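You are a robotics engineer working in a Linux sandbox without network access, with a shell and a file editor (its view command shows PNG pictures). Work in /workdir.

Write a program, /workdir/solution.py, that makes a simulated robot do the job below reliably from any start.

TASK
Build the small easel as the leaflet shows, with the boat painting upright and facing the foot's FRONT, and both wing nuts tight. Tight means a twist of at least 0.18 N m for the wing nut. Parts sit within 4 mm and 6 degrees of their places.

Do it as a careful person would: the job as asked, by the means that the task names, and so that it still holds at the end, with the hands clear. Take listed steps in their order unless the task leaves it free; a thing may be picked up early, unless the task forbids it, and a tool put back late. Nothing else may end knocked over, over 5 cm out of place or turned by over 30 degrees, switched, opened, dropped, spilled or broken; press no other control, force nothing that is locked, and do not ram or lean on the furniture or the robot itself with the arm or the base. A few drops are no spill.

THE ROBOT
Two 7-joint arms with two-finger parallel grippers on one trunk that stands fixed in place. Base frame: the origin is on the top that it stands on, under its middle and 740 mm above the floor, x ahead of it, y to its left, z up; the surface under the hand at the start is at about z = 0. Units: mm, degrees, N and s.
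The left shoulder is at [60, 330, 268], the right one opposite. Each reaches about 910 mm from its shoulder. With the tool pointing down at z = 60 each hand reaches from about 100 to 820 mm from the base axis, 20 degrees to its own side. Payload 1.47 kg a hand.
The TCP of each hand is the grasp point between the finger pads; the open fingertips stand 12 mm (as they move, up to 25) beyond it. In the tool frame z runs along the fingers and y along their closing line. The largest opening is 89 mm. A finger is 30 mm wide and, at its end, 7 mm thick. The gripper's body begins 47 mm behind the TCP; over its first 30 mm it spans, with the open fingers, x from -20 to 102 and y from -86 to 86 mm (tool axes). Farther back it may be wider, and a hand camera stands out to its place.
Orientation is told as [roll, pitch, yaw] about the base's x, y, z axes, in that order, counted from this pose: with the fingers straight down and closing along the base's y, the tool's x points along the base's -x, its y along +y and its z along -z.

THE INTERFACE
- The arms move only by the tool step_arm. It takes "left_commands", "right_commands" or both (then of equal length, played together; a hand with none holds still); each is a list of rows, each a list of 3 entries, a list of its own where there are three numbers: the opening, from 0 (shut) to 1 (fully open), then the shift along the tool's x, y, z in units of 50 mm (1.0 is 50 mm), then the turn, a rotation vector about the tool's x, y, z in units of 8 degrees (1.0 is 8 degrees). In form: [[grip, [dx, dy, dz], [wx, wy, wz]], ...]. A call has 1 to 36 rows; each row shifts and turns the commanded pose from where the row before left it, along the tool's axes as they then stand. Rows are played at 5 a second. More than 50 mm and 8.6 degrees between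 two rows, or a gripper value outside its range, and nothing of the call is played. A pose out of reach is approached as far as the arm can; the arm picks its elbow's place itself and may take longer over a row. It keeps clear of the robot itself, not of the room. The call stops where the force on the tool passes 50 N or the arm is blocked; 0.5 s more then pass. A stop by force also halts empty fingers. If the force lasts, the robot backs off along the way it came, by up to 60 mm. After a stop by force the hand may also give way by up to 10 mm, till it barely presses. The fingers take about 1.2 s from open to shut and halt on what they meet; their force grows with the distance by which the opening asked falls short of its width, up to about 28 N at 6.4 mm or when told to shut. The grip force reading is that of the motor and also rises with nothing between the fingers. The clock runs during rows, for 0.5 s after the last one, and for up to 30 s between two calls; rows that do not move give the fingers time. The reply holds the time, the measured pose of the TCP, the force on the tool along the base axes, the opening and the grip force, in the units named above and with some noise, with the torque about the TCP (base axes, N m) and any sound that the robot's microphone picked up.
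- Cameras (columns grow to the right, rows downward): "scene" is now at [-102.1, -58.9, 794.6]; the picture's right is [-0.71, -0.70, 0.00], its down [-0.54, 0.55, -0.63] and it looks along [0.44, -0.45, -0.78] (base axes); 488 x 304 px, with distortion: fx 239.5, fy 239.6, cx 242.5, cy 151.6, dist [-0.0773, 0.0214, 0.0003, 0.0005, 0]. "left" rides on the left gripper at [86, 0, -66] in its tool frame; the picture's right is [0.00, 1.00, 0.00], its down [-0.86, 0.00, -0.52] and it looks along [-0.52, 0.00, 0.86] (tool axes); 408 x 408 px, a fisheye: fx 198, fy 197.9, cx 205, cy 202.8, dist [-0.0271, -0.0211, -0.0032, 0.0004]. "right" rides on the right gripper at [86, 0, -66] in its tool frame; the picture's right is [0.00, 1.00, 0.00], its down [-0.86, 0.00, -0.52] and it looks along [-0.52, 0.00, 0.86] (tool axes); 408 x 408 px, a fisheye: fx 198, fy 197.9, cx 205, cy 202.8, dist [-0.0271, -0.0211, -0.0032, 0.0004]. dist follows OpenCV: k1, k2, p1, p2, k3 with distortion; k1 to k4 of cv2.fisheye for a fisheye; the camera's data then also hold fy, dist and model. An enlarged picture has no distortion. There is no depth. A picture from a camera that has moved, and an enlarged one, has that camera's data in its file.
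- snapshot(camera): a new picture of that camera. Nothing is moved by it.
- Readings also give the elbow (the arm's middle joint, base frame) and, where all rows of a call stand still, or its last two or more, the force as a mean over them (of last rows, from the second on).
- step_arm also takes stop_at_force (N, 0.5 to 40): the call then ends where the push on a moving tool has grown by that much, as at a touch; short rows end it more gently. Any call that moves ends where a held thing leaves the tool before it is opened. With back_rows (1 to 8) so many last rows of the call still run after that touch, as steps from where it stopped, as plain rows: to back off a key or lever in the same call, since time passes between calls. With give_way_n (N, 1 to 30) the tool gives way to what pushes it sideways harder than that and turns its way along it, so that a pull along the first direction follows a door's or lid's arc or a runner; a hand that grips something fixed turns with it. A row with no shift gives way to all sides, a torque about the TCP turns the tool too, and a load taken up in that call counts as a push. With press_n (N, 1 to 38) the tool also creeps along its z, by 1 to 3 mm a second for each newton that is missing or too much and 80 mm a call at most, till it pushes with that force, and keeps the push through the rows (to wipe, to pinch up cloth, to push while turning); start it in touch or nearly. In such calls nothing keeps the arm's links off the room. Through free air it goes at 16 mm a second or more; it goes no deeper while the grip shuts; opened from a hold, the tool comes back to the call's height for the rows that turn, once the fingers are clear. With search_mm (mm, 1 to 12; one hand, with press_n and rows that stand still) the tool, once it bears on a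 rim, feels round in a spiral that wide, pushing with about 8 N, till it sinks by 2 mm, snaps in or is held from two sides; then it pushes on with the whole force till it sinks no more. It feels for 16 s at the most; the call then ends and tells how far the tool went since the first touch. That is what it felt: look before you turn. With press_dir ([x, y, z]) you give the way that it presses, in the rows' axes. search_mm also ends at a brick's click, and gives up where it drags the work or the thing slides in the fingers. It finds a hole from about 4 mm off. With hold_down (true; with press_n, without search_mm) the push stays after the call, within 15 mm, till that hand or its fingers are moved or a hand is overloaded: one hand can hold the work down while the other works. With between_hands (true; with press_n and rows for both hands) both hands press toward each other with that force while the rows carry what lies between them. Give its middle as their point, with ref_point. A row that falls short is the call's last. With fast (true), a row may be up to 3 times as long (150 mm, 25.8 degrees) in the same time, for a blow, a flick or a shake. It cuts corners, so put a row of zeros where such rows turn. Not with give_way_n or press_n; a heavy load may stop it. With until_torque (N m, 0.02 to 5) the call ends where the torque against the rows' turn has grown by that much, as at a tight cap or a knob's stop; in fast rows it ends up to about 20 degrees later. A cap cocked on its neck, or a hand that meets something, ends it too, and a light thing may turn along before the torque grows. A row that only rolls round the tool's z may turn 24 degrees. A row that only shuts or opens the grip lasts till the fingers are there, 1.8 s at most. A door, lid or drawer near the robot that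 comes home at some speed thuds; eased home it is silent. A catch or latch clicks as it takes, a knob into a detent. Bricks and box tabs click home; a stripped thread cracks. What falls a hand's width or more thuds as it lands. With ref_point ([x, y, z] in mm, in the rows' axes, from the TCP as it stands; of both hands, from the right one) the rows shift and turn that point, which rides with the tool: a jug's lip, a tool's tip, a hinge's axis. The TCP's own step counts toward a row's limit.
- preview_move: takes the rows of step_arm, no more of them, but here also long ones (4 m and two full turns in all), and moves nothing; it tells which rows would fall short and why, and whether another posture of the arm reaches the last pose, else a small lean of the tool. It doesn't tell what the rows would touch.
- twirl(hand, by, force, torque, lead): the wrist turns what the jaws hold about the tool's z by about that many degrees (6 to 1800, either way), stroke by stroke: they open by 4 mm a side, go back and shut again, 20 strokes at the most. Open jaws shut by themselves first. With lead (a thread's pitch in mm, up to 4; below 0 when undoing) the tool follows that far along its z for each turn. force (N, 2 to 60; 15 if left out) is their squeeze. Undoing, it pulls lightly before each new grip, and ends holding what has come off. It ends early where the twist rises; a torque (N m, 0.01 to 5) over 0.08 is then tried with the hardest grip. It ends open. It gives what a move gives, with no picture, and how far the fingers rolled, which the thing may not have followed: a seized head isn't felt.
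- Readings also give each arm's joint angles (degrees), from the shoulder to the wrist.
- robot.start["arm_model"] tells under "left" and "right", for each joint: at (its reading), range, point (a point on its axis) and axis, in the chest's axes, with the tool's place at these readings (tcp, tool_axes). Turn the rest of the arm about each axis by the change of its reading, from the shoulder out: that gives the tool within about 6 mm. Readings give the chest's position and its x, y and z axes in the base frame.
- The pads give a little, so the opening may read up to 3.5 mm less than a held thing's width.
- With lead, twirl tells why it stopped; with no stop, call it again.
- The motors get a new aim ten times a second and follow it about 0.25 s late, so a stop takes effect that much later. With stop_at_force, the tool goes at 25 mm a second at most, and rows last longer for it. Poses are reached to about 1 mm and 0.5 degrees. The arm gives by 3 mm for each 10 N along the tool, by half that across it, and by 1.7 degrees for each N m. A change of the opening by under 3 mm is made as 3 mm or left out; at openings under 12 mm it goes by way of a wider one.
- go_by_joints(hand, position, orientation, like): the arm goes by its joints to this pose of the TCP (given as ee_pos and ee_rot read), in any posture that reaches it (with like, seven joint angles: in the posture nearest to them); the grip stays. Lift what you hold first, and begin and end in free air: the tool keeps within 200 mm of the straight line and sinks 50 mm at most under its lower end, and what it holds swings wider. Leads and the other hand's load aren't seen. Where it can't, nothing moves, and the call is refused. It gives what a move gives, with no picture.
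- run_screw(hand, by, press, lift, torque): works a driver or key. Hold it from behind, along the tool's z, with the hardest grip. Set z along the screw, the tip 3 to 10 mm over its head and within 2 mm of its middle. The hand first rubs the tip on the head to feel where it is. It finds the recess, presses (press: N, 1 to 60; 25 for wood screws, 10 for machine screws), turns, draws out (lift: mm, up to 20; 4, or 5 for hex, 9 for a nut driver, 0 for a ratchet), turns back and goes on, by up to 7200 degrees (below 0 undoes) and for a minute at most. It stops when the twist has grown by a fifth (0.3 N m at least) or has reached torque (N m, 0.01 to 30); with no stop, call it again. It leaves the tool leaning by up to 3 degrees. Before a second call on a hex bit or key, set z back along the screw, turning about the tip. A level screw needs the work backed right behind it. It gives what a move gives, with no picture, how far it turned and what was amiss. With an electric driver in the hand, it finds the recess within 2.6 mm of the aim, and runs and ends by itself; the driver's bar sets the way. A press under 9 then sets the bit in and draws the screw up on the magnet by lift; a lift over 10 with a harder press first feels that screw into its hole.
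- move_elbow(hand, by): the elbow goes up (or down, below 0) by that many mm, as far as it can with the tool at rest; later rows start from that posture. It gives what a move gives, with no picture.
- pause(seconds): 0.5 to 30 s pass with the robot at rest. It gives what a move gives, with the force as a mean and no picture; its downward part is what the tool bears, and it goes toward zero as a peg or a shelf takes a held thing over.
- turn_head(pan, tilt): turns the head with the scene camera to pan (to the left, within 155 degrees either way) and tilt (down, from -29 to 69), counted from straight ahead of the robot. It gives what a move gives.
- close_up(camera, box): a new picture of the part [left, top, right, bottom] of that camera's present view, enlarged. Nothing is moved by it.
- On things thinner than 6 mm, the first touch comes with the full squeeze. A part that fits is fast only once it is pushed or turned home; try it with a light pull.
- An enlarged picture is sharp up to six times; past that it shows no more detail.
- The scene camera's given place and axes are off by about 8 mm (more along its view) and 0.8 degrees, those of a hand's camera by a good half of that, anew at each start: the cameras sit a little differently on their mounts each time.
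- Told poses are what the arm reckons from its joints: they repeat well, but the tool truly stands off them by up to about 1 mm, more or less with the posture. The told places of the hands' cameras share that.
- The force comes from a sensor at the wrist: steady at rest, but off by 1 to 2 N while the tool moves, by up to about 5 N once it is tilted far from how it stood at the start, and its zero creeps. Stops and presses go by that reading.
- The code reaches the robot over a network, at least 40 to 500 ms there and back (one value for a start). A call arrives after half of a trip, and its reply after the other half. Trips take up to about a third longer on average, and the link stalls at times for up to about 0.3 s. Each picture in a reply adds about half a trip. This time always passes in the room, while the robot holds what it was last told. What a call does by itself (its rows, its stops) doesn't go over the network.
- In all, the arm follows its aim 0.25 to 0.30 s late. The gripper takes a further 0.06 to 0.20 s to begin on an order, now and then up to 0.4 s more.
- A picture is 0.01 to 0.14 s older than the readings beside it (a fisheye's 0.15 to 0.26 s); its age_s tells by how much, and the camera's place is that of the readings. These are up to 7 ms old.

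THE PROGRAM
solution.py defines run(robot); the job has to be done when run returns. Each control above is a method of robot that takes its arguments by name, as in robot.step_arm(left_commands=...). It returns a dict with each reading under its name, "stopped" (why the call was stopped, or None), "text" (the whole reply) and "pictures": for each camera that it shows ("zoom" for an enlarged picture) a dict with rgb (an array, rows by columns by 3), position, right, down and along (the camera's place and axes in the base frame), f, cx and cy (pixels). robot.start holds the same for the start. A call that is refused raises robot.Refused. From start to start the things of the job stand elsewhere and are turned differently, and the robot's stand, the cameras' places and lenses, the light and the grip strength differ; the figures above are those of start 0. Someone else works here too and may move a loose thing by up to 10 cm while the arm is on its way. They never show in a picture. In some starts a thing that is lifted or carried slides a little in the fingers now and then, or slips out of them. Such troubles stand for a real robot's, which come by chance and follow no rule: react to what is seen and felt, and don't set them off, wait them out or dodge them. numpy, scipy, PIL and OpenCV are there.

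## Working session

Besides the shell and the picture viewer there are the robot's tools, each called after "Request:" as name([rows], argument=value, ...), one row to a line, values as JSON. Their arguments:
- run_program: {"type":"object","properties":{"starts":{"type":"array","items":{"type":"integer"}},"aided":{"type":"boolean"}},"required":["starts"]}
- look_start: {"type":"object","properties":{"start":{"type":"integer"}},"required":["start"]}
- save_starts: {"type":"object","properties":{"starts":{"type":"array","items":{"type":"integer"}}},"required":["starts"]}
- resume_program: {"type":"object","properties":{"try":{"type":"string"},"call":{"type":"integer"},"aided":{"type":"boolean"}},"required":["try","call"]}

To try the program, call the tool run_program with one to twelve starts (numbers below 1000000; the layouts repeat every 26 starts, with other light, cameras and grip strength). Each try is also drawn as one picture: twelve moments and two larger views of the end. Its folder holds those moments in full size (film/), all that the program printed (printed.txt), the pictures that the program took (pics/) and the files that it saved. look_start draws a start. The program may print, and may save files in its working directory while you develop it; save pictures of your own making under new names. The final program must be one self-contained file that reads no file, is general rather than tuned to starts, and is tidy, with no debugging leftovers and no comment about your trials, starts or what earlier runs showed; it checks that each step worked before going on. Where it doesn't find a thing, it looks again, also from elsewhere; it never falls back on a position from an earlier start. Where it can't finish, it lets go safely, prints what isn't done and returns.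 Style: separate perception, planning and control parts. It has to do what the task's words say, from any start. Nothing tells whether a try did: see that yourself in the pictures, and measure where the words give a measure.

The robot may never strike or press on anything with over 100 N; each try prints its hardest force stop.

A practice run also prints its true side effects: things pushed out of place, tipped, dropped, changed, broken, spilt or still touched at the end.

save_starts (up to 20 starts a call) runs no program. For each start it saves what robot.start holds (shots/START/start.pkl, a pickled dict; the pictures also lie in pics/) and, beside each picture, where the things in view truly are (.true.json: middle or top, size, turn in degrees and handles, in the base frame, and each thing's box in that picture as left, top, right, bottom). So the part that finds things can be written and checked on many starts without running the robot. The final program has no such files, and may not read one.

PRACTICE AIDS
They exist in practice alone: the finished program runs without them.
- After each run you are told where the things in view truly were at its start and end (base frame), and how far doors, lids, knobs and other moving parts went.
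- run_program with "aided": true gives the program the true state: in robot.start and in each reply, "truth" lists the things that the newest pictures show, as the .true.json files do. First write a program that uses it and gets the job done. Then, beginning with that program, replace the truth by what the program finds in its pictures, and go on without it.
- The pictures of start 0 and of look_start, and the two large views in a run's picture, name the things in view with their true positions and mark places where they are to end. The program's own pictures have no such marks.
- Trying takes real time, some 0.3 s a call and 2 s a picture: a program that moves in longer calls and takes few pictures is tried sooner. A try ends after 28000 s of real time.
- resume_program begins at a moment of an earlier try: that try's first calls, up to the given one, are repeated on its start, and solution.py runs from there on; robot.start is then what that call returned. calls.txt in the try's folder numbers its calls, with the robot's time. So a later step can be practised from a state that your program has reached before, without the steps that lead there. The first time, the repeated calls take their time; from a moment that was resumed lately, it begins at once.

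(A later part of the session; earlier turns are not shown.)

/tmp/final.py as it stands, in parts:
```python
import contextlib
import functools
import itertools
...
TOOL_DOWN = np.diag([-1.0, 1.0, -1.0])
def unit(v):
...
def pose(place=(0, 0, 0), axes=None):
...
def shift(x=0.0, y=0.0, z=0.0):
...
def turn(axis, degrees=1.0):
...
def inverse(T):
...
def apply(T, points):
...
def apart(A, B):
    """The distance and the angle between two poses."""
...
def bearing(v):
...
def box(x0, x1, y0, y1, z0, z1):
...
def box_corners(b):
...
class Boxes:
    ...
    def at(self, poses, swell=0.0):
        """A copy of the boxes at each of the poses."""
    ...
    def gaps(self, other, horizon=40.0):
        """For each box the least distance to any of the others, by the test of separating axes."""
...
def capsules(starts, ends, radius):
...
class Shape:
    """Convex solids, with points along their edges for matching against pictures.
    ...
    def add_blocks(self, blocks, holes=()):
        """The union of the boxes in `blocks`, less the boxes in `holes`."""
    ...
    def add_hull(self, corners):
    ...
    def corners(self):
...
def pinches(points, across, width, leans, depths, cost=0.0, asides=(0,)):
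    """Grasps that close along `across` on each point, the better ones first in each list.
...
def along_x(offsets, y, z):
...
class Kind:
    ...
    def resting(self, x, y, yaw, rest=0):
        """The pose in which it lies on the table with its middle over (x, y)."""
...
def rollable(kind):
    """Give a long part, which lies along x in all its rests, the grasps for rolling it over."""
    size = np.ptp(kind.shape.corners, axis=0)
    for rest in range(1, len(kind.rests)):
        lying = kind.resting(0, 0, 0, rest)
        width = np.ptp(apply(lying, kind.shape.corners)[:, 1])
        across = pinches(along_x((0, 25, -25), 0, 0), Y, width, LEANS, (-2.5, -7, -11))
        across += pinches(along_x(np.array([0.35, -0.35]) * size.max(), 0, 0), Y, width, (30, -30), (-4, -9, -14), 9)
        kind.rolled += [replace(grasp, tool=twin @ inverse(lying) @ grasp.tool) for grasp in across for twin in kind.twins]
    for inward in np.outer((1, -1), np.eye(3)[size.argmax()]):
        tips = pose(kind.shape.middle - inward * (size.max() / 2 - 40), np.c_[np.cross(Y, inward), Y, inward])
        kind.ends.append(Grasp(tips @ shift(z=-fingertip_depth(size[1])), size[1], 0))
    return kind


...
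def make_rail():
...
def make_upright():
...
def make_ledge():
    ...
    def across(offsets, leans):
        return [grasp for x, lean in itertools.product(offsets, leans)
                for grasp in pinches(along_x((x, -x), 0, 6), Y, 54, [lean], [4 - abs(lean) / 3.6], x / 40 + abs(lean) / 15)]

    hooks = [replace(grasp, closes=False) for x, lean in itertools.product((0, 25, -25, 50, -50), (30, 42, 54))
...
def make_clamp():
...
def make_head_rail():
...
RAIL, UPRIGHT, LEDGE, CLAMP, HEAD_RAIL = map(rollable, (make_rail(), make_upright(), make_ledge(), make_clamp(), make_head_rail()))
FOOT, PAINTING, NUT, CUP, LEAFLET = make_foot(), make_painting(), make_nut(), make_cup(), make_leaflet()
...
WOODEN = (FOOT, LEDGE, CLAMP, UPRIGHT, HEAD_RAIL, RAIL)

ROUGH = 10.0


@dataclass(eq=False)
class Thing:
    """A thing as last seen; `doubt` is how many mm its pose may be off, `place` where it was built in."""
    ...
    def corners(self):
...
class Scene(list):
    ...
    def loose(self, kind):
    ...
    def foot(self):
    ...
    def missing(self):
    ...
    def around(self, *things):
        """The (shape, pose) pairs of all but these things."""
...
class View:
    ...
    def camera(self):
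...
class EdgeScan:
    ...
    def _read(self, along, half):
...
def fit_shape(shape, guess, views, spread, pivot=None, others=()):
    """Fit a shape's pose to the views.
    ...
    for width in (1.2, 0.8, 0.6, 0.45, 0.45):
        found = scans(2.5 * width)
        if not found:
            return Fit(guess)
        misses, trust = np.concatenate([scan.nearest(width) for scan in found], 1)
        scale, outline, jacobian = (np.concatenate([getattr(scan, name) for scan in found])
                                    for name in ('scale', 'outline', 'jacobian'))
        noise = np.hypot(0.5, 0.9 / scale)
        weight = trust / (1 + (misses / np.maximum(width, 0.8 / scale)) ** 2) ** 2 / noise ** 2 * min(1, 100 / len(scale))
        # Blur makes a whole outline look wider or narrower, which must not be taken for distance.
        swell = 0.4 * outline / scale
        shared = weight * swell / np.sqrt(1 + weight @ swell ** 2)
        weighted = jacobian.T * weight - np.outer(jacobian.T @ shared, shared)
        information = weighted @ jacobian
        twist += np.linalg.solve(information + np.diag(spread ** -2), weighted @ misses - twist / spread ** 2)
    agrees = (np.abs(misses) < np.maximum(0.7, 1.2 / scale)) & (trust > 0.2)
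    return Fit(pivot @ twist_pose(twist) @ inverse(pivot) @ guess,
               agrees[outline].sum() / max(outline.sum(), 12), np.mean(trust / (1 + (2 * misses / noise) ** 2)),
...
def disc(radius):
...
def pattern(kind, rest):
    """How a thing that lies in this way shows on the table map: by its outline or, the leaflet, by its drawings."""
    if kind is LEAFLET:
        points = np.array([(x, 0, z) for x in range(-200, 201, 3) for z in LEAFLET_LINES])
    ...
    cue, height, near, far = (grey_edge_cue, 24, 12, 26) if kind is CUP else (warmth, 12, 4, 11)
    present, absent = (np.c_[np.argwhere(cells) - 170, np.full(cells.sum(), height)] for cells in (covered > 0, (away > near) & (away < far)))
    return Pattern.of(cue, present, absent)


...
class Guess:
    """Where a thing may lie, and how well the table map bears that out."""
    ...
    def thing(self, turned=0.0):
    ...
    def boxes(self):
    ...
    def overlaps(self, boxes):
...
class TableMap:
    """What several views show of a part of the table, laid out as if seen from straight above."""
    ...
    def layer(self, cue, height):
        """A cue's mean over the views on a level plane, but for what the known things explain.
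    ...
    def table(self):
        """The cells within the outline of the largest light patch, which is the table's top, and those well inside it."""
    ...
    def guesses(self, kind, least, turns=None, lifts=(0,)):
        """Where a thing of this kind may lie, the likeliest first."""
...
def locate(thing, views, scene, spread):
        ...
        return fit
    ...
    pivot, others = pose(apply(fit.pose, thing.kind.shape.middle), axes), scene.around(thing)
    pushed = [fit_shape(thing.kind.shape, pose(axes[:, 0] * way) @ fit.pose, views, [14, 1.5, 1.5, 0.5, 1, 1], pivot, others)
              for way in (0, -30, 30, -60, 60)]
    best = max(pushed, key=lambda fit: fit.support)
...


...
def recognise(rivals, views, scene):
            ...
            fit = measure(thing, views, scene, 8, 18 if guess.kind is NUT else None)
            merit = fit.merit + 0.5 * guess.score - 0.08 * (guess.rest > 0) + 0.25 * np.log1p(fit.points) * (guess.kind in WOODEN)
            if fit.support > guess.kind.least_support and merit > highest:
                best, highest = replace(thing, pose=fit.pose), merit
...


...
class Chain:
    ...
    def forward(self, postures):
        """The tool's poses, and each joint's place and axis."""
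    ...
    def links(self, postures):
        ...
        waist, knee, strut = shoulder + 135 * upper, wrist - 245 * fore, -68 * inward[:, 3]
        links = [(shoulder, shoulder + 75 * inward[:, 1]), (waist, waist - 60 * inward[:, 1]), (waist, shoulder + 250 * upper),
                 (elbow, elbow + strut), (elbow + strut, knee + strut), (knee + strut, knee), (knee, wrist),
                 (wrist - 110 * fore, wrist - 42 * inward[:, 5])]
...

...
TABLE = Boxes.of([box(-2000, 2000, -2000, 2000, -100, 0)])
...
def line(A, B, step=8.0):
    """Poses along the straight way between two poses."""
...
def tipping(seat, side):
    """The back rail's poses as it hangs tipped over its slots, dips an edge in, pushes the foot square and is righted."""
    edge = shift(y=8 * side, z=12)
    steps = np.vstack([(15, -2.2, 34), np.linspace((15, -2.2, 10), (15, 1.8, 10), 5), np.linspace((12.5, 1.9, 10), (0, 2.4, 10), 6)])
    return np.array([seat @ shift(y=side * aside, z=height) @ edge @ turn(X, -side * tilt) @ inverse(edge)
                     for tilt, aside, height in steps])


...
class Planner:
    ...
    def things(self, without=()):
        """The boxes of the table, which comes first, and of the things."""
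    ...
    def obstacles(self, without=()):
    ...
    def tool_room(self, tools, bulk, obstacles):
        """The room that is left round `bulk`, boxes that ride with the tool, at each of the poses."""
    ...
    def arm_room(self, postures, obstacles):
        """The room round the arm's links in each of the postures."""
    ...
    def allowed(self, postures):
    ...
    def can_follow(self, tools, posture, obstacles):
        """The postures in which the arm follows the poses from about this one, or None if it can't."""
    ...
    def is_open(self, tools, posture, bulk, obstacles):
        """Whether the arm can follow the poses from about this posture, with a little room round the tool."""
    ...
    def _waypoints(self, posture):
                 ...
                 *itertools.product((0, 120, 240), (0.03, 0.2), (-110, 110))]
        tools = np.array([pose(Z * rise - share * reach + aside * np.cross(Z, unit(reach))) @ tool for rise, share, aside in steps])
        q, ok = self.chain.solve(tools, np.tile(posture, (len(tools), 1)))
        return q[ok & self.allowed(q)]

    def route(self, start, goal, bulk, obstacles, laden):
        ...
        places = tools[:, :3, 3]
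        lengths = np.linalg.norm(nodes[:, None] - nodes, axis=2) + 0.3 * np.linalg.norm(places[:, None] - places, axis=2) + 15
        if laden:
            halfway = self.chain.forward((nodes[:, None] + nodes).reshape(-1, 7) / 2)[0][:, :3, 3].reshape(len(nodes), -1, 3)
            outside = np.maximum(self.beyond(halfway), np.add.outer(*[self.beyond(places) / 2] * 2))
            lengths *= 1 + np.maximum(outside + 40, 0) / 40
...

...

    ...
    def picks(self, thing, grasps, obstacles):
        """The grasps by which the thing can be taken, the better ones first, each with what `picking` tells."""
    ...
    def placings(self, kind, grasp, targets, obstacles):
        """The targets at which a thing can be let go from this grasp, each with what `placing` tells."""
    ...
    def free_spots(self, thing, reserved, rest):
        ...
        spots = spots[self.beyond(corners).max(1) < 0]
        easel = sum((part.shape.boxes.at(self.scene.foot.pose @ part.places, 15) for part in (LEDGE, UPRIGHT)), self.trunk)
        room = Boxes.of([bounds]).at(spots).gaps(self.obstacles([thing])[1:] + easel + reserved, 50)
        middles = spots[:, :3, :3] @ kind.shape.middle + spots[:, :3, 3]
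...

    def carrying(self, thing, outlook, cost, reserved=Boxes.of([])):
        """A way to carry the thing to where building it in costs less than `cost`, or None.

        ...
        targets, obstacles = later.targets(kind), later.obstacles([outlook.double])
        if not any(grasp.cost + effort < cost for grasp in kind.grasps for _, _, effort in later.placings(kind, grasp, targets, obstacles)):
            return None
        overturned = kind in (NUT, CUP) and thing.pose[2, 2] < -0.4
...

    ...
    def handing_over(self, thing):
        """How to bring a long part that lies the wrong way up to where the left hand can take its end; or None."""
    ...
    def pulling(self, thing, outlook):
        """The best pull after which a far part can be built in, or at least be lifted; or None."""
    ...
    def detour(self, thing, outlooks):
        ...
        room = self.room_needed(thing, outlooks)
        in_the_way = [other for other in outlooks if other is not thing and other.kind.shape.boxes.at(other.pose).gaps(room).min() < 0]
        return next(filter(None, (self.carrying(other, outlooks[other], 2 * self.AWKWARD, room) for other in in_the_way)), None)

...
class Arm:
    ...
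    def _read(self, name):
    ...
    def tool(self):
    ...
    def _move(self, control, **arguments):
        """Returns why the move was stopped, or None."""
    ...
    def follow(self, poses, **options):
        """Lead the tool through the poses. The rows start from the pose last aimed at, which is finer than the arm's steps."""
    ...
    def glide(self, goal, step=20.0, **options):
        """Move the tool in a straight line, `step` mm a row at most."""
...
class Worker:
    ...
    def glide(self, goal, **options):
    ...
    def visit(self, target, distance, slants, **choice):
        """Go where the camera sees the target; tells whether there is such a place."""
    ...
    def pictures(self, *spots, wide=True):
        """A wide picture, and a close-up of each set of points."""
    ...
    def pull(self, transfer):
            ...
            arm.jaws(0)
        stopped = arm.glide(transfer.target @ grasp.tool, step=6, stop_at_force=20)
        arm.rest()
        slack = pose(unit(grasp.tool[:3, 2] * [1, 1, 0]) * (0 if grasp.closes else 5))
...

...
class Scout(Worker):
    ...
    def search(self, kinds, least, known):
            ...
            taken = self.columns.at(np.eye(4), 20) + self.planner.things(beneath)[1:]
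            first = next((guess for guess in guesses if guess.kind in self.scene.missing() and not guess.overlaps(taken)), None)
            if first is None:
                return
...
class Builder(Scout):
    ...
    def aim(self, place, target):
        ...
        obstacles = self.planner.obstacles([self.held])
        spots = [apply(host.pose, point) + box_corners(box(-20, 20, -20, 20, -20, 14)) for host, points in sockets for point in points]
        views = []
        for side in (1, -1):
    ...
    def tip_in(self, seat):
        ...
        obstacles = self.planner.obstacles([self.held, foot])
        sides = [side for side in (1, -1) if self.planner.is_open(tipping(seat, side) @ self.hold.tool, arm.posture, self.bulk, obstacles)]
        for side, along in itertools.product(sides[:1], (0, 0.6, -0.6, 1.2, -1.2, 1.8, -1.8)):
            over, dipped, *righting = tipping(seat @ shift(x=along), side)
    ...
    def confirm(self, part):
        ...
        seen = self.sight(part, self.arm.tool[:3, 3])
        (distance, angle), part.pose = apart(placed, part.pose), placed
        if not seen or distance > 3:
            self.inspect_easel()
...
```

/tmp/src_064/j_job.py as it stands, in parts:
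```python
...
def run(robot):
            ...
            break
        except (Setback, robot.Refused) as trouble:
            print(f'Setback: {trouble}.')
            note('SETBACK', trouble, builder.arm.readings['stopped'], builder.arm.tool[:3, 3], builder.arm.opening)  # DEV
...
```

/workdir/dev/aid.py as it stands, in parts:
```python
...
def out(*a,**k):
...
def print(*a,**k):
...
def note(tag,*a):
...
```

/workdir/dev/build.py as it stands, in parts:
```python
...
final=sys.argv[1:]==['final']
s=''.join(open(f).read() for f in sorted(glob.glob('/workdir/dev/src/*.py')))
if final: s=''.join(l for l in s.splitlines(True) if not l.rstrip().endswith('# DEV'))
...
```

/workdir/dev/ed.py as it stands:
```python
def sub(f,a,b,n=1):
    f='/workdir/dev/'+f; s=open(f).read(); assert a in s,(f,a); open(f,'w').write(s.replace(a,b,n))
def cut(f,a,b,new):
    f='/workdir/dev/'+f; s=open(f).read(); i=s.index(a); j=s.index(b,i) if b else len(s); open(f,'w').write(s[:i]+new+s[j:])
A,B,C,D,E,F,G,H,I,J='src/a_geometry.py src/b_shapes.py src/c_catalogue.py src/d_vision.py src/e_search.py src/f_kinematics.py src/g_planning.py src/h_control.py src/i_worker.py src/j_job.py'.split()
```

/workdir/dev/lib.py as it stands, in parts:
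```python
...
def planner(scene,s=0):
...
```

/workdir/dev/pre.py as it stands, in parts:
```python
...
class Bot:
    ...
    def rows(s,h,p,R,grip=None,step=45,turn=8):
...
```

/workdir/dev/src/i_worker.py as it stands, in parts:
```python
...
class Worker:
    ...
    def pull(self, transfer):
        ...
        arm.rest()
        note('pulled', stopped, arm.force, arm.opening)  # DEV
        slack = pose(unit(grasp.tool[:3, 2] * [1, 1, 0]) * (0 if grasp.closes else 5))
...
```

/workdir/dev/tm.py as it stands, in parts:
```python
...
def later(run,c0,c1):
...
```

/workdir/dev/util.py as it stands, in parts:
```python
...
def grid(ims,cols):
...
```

```bash
cd /workdir/dev; cat > /tmp/wrap.py <<'E'
import collections,textwrap
R=collections.defaultdict(dict)
def w(where,text):
    f,n=where.split(':'); R[f][int(n)]=text
w('b_shapes:35',"""offsets = self.frames[:, None, :3, 3] - other.frames[:, :3, 3]
offsets = np.einsum('mnk,nkj->mnj', offsets, other.frames[:, :3, :3])""")
w('c_catalogue:63','''"""Grasps that close along x and lean toward y or -y.

The fingertips' lower corner (1) or upper corner (-1) lies at the point.
"""''')
w('c_catalogue:137',"""kind.rolled += [replace(grasp, tool=twin @ inverse(lying) @ grasp.tool)
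                for grasp in across for twin in kind.twins]""")
w('c_catalogue:172',"""return [grasp for cost, (lean, depth) in enumerate(zip(leans, depths))
        for grasp in pinches(points, X, 20, [lean], [depth], cost)]""")
w('c_catalogue:181',"""lip = box(-85, 85, -19.5, -13.5, 12, 18), box(-85, 85, -17, -16, 19, 21)
shape.add_hull(np.vstack([box_corners(part) for part in lip]))""")
w('c_catalogue:187',"""for grasp in pinches(along_x((x, -x), 0, 6), Y, 54, [lean], [4 - abs(lean) / 3.6],
                     x / 40 + abs(lean) / 15)]""")
w('c_catalogue:249',"""cheeks = [box(-60, 60, 9.5, 20, 7, 29), box(-60, 60, -20, -9.5, 7, 29)]
shape = Shape().add_blocks([box(-60, 60, -30, 30, 0, 7)] + cheeks)""")
w('c_catalogue:265',"""RAIL, UPRIGHT, LEDGE = rollable(make_rail()), rollable(make_upright()), rollable(make_ledge())
CLAMP, HEAD_RAIL = rollable(make_clamp()), rollable(make_head_rail())""")
w('d_vision:205',"""weight = trust / (1 + (misses / np.maximum(width, 0.8 / scale)) ** 2) ** 2 / noise ** 2
weight *= min(1, 100 / len(scale))""")
w('e_search:68',"""present, absent = (np.c_[np.argwhere(cells) - 170, np.full(cells.sum(), height)]
                   for cells in (covered > 0, (away > near) & (away < far)))""")
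w('e_search:87',"""resting = self.kind.resting(self.x, self.y, self.yaw + turned, self.rest)
return Thing(self.kind, shift(z=self.height) @ resting, ROUGH)""")
w('e_search:104',"""xs, ys = (np.arange(*span, self.CELL) for span in area[:2])
self.grid = np.stack(np.meshgrid(xs, ys, 0.0, indexing='ij'), -1)[:, :, 0]""")
w('e_search:122',"""steepness = unit(view.camera[:3, 3] - few)[..., 2]
weight = cv2.erode(weight.astype(np.float32), np.ones((5, 5))) * steepness ** 4""")
w('e_search:132','''"""The cells within the outline of the largest light patch, the table's top, and those well inside it."""''')
w('e_search:134',"""patches = np.uint8(light > np.percentile(light, 93) - 0.27)
patches = cv2.morphologyEx(patches, cv2.MORPH_OPEN, np.ones((5, 5), np.uint8))""")
w('e_search:150',"""layer = self.layer(marks.cue, height + lift)
score = score + cv2.filter2D(layer, -1, kernel, borderType=cv2.BORDER_CONSTANT)""")
w('e_search:164',"""found.append(Guess(kind, rest, *self.grid[i, j, :2], yaws[scores[:, i, j].argmax()], best[i, j]))""")
w('e_search:163',"""for i, j in np.argwhere((best > least) & (best == cv2.dilate(best, disc(5)))):""")
w('e_search:179','''"""Measure a thing. A long loose part's sides would also fit if it had been pushed along, so that is tried too."""''')
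w('e_search:185',"""pushed = [fit_shape(thing.kind.shape, pose(axes[:, 0] * way) @ fit.pose, views,
                    [14, 1.5, 1.5, 0.5, 1, 1], pivot, others)""")
w('e_search:188',"""better = best.support > fit.support + 0.04 and best.points > 0.7 * fit.points
return best if better and apart(best.pose, fit.pose)[0] > 3 else fit""")
w('e_search:227',"""table = TableMap(views, box(x - 300, x + 300, y - 300, y + 300, 0, 0))
found = table.guesses(LEAFLET, 0.42, yaw + np.arange(-6, 7))""")
w('e_search:240',"""merit = fit.merit + 0.5 * guess.score - 0.08 * (guess.rest > 0)
merit += 0.25 * np.log1p(fit.points) * (guess.kind in WOODEN)""")
w('e_search:257',"""plane = np.c_[np.ones(len(offsets)), offsets[:, :2]]
z, a, b = linprog([1, 0, 0], -plane, -heights, bounds=[(0, None), (-1, 1), (-1, 1)]).x""")
w('e_search:262','''"""The poses to try for a thing that may have fallen: each rest and turn, on the table and on what lies there."""''')
w('e_search:283',"""pivot = pose(apply(T, kind.shape.middle)) @ turn(Z, guess.yaw)
return fit_shape(kind.shape, T, views, spread, pivot, scene.around())""")
w('f_kinematics:67',"""links = [(shoulder, shoulder + 75 * inward[:, 1]), (waist, waist - 60 * inward[:, 1]),
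         (waist, shoulder + 250 * upper),""")
w('g_planning:50','''"""The back rail's poses as it hangs tipped over its slots, dips an edge in, squares the foot and is righted."""''')
w('g_planning:52',"""steps = np.vstack([(15, -2.2, 34), np.linspace((15, -2.2, 10), (15, 1.8, 10), 5),
                   np.linspace((12.5, 1.9, 10), (0, 2.4, 10), 6)])""")
w('g_planning:75','''"""A part's turn in a rehearsal: a planner for the scene as it would be then, the part's double, and the cost."""''')
w('g_planning:131',"""wanted = [thing for thing in self.scene if thing not in without]
return sum((thing.kind.shape.boxes.at(thing.pose, thing.doubt) for thing in wanted), TABLE)""")
w('g_planning:160',"""possible = reached.all() and steady and self.allowed(q).all()
return q if possible and self.arm_room(q, obstacles).min() > 0 else None""")
w('g_planning:164',"""roomy = self.tool_room(tools, bulk, obstacles).min() > 3
return roomy and self.can_follow(tools, posture, obstacles) is not None""")
w('g_planning:199',"""tools = np.array([pose(Z * rise - share * reach + aside * np.cross(Z, unit(reach))) @ tool
                  for rise, share, aside in steps])""")
w('g_planning:208',"""lengths = np.linalg.norm(nodes[:, None] - nodes, axis=2)
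lengths += 0.3 * np.linalg.norm(places[:, None] - places, axis=2) + 15""")
w('g_planning:210',"""halfway = self.chain.forward((nodes[:, None] + nodes).reshape(-1, 7) / 2)[0]
halfway = halfway[:, :3, 3].reshape(len(nodes), -1, 3)""")
w('g_planning:259',"""surroundings = hash(obstacles.frames.tobytes() + obstacles.radii.tobytes())
key = method.__name__, (tool.round(2) + 0).tobytes(), surroundings""")
w('g_planning:265','''"""The jaws' opening, the posture over the thing and a cost for taking hold in this pose; or None."""''')
w('g_planning:358',"""transfers = filter(None, map(self.fitting, self.scene.loose(kind)))
best = min(transfers, key=lambda transfer: transfer.cost, default=None)""")
w('g_planning:371',"""nearest = min(scene.loose(kind), key=lambda thing: np.linalg.norm(thing.middle - self.chain.shoulder))
double = transfer.thing if transfer else nearest""")
w('g_planning:388',"""easel = sum((part.shape.boxes.at(self.scene.foot.pose @ part.places, 15) for part in (LEDGE, UPRIGHT)),
            self.trunk)""")
w('g_planning:403',"""picks = self.picks(thing, kind.grasps + kind.carries, self.obstacles([thing]))
grasps = [pick[0] for pick in itertools.islice(picks, 30)]""")
w('g_planning:405',"""if not any(grasp.cost + effort < cost for grasp in kind.grasps
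           for _, _, effort in later.placings(kind, grasp, targets, obstacles)):""")
w('g_planning:411',"""if onward >= min(cost, least):
    continue
transfer = self.transfer(thing, [spot @ twin for twin in kind.twins], grasps)""")
w('g_planning:449',"""picks = self.picks(thing, thing.kind.pulls, self.obstacles([thing]))
for grasp, opening, hover, effort in itertools.islice(picks, 8):""")
w('g_planning:494',"""way = moving.at(line(thing.pose, pull.target, 20), 10)
return way + thing.kind.shape.boxes.at(pull.target, self.FINGER_ROOM)""")
w('g_planning:499',"""transfer = (self.handing_over(thing) or self.carrying(thing, outlook, outlook.cost - 3)
            or self.pulling(thing, outlook))""")
w('g_planning:500',"""bearable = outlook.cost < np.inf and not thing.kind.pulls
if transfer or bearable or outlook.planner.pulling(outlook.double, outlook):""")
w('g_planning:503',"""in_the_way = [other for other in outlooks
              if other is not thing and other.kind.shape.boxes.at(other.pose).gaps(room).min() < 0]""")
w('g_planning:504',"""clearings = (self.carrying(other, outlooks[other], 2 * self.AWKWARD, room) for other in in_the_way)
return next(filter(None, clearings), None)""")
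w('g_planning:531',"""good = self.tool_room(tools, bulk, obstacles) > self.ROOM
good &= capsules(eyes[:, :3, 3], near, 4).gaps(self.things()) > 0""")
w('h_control:30',"""turned = Rotation.from_euler('xyz', self._read('ee_rot'), degrees=True).as_matrix()
return pose(self._read('ee_pos'), turned @ TOOL_DOWN)""")
w('h_control:68',"""commands = {f'{self.hand}_commands': rows[first:first + self.ROWS_A_CALL]}
stopped = self._move(self.robot.step_arm, **commands, **options)""")
w('h_control:74','''"""Lead the tool through the poses, from the pose last aimed at, which is finer than the arm's steps."""''')
w('i_worker2:24','''"""Look over the table from above, round by round, till nothing is missing; each time from elsewhere."""''')
w('i_worker2:67',"""if self.visit(middle, distance, (50, 35), bearings=side + np.array([0, -20, 20])):""")
w('i_worker2:65',"""middle, views = (corners.min(0) + corners.max(0)) / 2, []""")
w('i_worker2:90',"""guesses = [guess for kind in kinds for guess in table.guesses(kind, least)]
return sorted(guesses, key=lambda guess: -guess.score)""")
w('i_worker2:97','''"""Look closely at the likeliest spots for what is missing of the kinds; it may lie on the known things."""''')
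w('i_worker2:104',"""first = next((guess for guess in guesses
              if guess.kind in self.scene.missing() and not guess.overlaps(taken)), None)""")
w('i_worker2:135',"""ways = bearing(side * thing.pose[:3, 1]) + np.array([0, -30, 30, -55, 55])
if side and self.visit(thing.middle, 430, (35, 25), bearings=ways):""")
w('j_job:41',"""spots = [apply(host.pose, point) + box_corners(box(-20, 20, -20, 20, -20, 14))
         for host, points in sockets for point in points]""")
w('j_job:56',"""others = self.scene.around(host, self.held)
fit = fit_shape(shape, host.pose, views, [2.5, 2.5, 1, 0.3, 0.3, 0.8], pivot, others)""")
w('j_job:118','''"""Lower the held part to so far beyond this pose, or till it touches; tells how far above the pose it is."""''')
w('j_job:126','''"""Start the back rail in its close slots edge first, if there is room to tip it.

Tells where its seat is then, and how far above that the rail hangs.
"""''')
w('j_job:129',"""sides = [side for side in (1, -1)
         if self.planner.is_open(tipping(seat, side) @ self.hold.tool, arm.posture, self.bulk, obstacles)]""")
w('j_job:145','''"""Lower the held part onto its seat and tell its pose; where it lands on a rim, feel round in a spiral."""''')
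w('j_job:191',"""tools = [axis @ turn(Z, -angle) @ inverse(axis) @ arm.aim for angle in angles]
stopped = arm.follow(tools, press_n=3, until_torque=0.07)""")
w('j_job:197','''"""Let go of the nut, turn back by half a turn and grip its wings again; higher up if the hub is caught."""''')
for f,rs in R.items():
    p=f'/workdir/dev/src/{f}.py'; L=open(p).read().split('\n')
    for n,t in rs.items():
        old=L[n-1]; ind=old[:len(old)-len(old.lstrip())]
        if len(old)<=120: print('SHORT',f,n,old.strip(),'=>',t)
        L[n-1]='\n'.join(ind+l if l else '' for l in t.split('\n'))
    open(p,'w').write('\n'.join(L))
E
python /tmp/wrap.py; cat > /tmp/e3.py <<'E'
import sys; sys.path.insert(0,'/workdir/dev')
from ed import *
sub(A,"import contextlib\n",'''"""Build the small easel from its loose parts, in the order of its leaflet.

Perception  The right hand's camera looks over the table. The things are found on a map made of its
            pictures, and their poses come from fitting their edges in enlarged pictures.
Planning    Grasps, postures and free ways are chosen among boxes that stand for the things and the
            robot. The steps are rehearsed in thought, so that what lies awkwardly is moved first.
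Control     The right arm takes each part, looks at its seat, lowers it by touch and checks it. The left
            arm stays parked unless a part has to be rolled over. After a setback the hands are freed,
            the table is looked over again, and the work goes on from what is seen.
"""

import contextlib
''')
sub(I,"        stopped = arm.glide(transfer.target @ grasp.tool, step=6, stop_at_force=20)\n","        arm.glide(transfer.target @ grasp.tool, step=6, stop_at_force=20)\n")
sub(I,"note('pulled', stopped, ","note('pulled', ")
sub(J,"        (distance, angle), part.pose = apart(placed, part.pose), placed\n        note('confirm', seen, distance, angle)","        distance, part.pose = apart(placed, part.pose)[0], placed\n        note('confirm', seen, distance)")
sub(C,"\n\nROUGH = 10.0\n","ROUGH = 10.0    # the doubt, in mm, about a thing that has only been glimpsed\n")
E
python /tmp/e3.py;  for f in src/*.py; do awk -v f=$f 'length($0)>120 && $0 !~ /# DEV$/ {print f":"NR": "$0}' $f; done; python build.py final; diff /tmp/final.py ../solution.py | grep -c '^>' ; sed -n '/^RAIL, UPRIGHT/,/^class Thing/p' ../solution.py
```

```text
SHORT e_search 163 for cell in np.argwhere((best > least) & (best == cv2.dilate(best, disc(5)))): => for i, j in np.argwhere((best > least) & (best == cv2.dilate(best, disc(5)))):
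SHORT i_worker2 65 views = [] => middle, views = (corners.min(0) + corners.max(0)) / 2, []
2741 lines
141
RAIL, UPRIGHT, LEDGE = rollable(make_rail()), rollable(make_upright()), rollable(make_ledge())
CLAMP, HEAD_RAIL = rollable(make_clamp()), rollable(make_head_rail())
FOOT, PAINTING, NUT, CUP, LEAFLET = make_foot(), make_painting(), make_nut(), make_cup(), make_leaflet()
HOLDER, LOADED_HOLDER = Kind('holder', holder_shape(False), twins=HALF_TURN), holder_shape(True)
LEAFLET_STEPS = [RAIL, UPRIGHT, UPRIGHT, LEDGE, PAINTING, CLAMP, HEAD_RAIL, NUT, NUT, CUP, CUP]
INVENTORY = [LEAFLET, FOOT, HOLDER] + LEAFLET_STEPS
WOODEN = (FOOT, LEDGE, CLAMP, UPRIGHT, HEAD_RAIL, RAIL)
ROUGH = 10.0    # the doubt, in mm, about a thing that has only been glimpsed


@dataclass(eq=False)
class Thing:
```

```bash
cd /workdir/runs; for f in 04[2-9]_*/log.txt 05[0-9]_*/log.txt 064_*/log.txt; do awk -v f=${f%/*} '/\] (plan|move) /{k=$3" "$4} /SETBACK.*(held thing left|not between|does not sit)/{s=$0; sub(/.*measured one/,"",s); w=($0 ~ /on its way/)?"way":"glide"; print f, k, w, substr($0,1,70), s}' $f; done | cut -c1-190 | head -60
```

```text
043_start41 back rail glide [166] SETBACK the back rail is not between the fingers time: 246.2 lef [166] SETBACK the back rail is not between the fingers time: 246.2 left_ee_pos: [318.9, 450
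044_start40 wing nut glide [564] SETBACK the wing nut is not between the fingers None [ 638.6 -24 [564] SETBACK the wing nut is not between the fingers None [ 638.6 -241.1  267.8] 16.8
044_start41 wing nut way [556] SETBACK the arm was stopped on its way: stopped (right hand): th  [ 479.8 -145.8  201.9] 0.0
044_start41 wing nut glide [602] SETBACK the wing nut is not between the fingers None [ 491.4 -22 [602] SETBACK the wing nut is not between the fingers None [ 491.4 -220.8   29.1] 15.6
044_start41 wing nut glide [670] SETBACK the wing nut is not between the fingers None [ 623.6 -25 [670] SETBACK the wing nut is not between the fingers None [ 623.6 -257.1  269.9] 16.7
045_start130 wing nut glide [550] SETBACK the wing nut is not between the fingers None [ 604.6 -13 [550] SETBACK the wing nut is not between the fingers None [ 604.6 -135.3   35.4] 0.0
045_start130 wing nut glide [644] SETBACK the wing nut is not between the fingers None [ 597.1 -13 [644] SETBACK the wing nut is not between the fingers None [ 597.1 -139.4   31.3] 13.3
045_start130 wing nut glide [702] SETBACK the wing nut is not between the fingers None [ 587.2 -12 [702] SETBACK the wing nut is not between the fingers None [ 587.2 -124.9   28.8] 11.9
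045_start130 wing nut glide [761] SETBACK the wing nut is not between the fingers None [ 569.7 -11 [761] SETBACK the wing nut is not between the fingers None [ 569.7 -118.1   32.5] 25.2
045_start134 wing nut way [629] SETBACK the arm was stopped on its way: stopped (right hand): th  [ 624.3 -220.8  314.3] 0.0
046_start136 upright 1 glide [352] SETBACK the hand met something stopped in row 3 (right hand): th  [ 749.8 -436.    61.6] 0.0
046_start136 dipper cup glide [945] SETBACK the dipper cup is not between the fingers stopped in row  [207.3 -29.6  91.9] 17.6
052_start142 painting 1.0 glide [462] SETBACK the painting is not between the fingers stopped in row 4  [ 334.3 -177.   175.6] 0.0
052_start143 back rail way [153] SETBACK the arm was stopped on its way: stopped (right hand): th  [316.9 -36.9 120.6] 0.0
052_start143 ledge 0.0 way [309] SETBACK the arm was stopped on its way: stopped (right hand): th  [ 722.4 -430.6  201.9] 29.0
052_start143 wing nut way [529] SETBACK the arm was stopped on its way: stopped (right hand): th  [446.3 -18.1 183.8] 0.0
052_start144 back rail way [162] SETBACK the arm was stopped on its way: stopped (right hand): th  [ 496.8 -116.9  120.2] 0.0
052_start156 head rail way [419] SETBACK the arm was stopped on its way: stopped (right hand): th  [ 513.8 -306.3  162.1] 0.0
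055_start1 back rail glide [389] SETBACK the back rail is not between the fingers None [523.6  14 [389] SETBACK the back rail is not between the fingers None [523.6  14.1  98.2] 0.0
056_start0 back rail glide [312] SETBACK the back rail is not between the fingers None [ 253.4 -1 [312] SETBACK the back rail is not between the fingers None [ 253.4 -144.1  187.5] 0.0
056_start0 upright 0 glide [466] SETBACK the upright is not between the fingers None [ 416.1 -611 [466] SETBACK the upright is not between the fingers None [ 416.1 -611.2  141.1] 0.0
056_start0 canvas clamp glide [876] SETBACK the canvas clamp is not between the fingers None [ 530.  [876] SETBACK the canvas clamp is not between the fingers None [ 530.  -321.2  184.8] 0.0
056_start0 head rail glide [1063] SETBACK the head rail is not between the fingers None [ 501.2 - [1063] SETBACK the head rail is not between the fingers None [ 501.2 -344.4  215.9] 0.0
056_start0 dipper cup glide [1436] SETBACK the dipper cup is not between the fingers None [ 406.1  [1436] SETBACK the dipper cup is not between the fingers None [ 406.1 -142.7  125.6] 0.0
056_start0 dipper cup glide [1510] SETBACK the dipper cup is not between the fingers None [ 312.7  [1510] SETBACK the dipper cup is not between the fingers None [ 312.7 -245.3  110.3] 0.0
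056_start1 head rail glide [168] SETBACK the head rail is not between the fingers None [217.6  88 [168] SETBACK the head rail is not between the fingers None [217.6  88.5  80.1] 0.0
056_start1 back rail glide [214] SETBACK the back rail is not between the fingers None [535.2 -16 [214] SETBACK the back rail is not between the fingers None [535.2 -16.9  99.6] 0.0
058_start149 dipper cup way [686] SETBACK the arm was stopped on its way: stopped (right hand): th  [521.  -65.9 127.8] 0.0
058_start151 ledge 0.0 way [322] SETBACK the arm was stopped on its way: stopped (right hand): th  [ 757.8 -419.6   68.8] 0.0
058_start152 upright 1 glide [191] SETBACK the upright is not between the fingers stopped in row 4   [ 803.3 -450.3   76.3] 0.0
058_start153 dipper cup way [825] SETBACK the arm was stopped on its way: stopped (right hand): th  [347.  -88.  120.5] 0.0
058_start154 canvas clamp glide [440] SETBACK the canvas clamp does not sit in the fingers as it shoul [440] SETBACK the canvas clamp does not sit in the fingers as it should None [ 599.4 -2
058_start157 wing nut glide [135] SETBACK the wing nut is not between the fingers None [278.1  72. [135] SETBACK the wing nut is not between the fingers None [278.1  72.9  34.5] 10.9
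058_start157 head rail glide [433] SETBACK the head rail is not between the fingers stopped in row   [340.5  44.   70.7] 0.0
058_start157 wing nut way [654] SETBACK the arm was stopped on its way: stopped (right hand): th  [338.  106.8 132.5] 0.0
059_start160 ledge 3 glide [375] SETBACK the ledge is not between the fingers stopped in row 4 (r  [ 609.1 -245.3  310.8] 0.0
059_start163 upright 1 glide [521] SETBACK the upright is not between the fingers stopped in row 4   [ 715.5 -380.5   75.4] 0.0
059_start168 painting 1.0 glide [392] SETBACK the painting is not between the fingers stopped in row 4  [ 334.4 -176.2  175.6] 0.0
064_start170 ledge 0.0 glide [272] SETBACK the ledge is not between the fingers stopped in row 4 (r  [ 613.1 -535.2   68.1] 29.1
064_start171 wing nut glide [237] SETBACK the wing nut is not between the fingers None [295.7  74. [237] SETBACK the wing nut is not between the fingers None [295.7  74.6  26.8] 16.6
064_start175 back rail way [166] SETBACK the arm was stopped on its way: stopped (right hand): th  [503.2 -35.3 127.9] 0.0
064_start177 dipper cup way [816] SETBACK the arm was stopped on its way: stopped (right hand): th  [526.6 -72.6 176.4] 8.0
064_start177 dipper cup glide [879] SETBACK the dipper cup is not between the fingers stopped in row  [507.1 -49.7  90.7] 3.2
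```

```bash
cd /workdir/dev; cat > /tmp/e4.py <<'E'
import sys; sys.path.insert(0,'/workdir/dev')
from ed import *
sub(J,"""        except (Setback, robot.Refused) as trouble:
""","""        except Exception as trouble:    # whatever it was, the next attempt starts from free hands and a fresh look
            out('CRASH', __import__('traceback').format_exc()) if not isinstance(trouble, Setback) else None  # DEV
""")
E
python /tmp/e4.py; sed -n '/^def run/,$p' src/j_job.py; python build.py
```

```text
def run(robot):
    robot = Spy(robot)  # DEV
    builder = Builder(robot)
    _B[0] = builder  # DEV
    for _ in range(ATTEMPTS):
        try:
            builder.work()
            break
        except Exception as trouble:    # whatever it was, the next attempt starts from free hands and a fresh look
            out('CRASH', __import__('traceback').format_exc()) if not isinstance(trouble, Setback) else None  # DEV
            print(f'Setback: {trouble}.')
            note('SETBACK', trouble, builder.arm.readings['stopped'], builder.arm.tool[:3, 3], builder.arm.opening)  # DEV
    else:
        with contextlib.suppress(Setback, robot.Refused):
            builder.free_hands()
    undone = builder.undone()
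    print('Not done: ' + '; '.join(undone) + '.' if undone else 'The easel is built, and both wing nuts are tight.')
2883 lines
```

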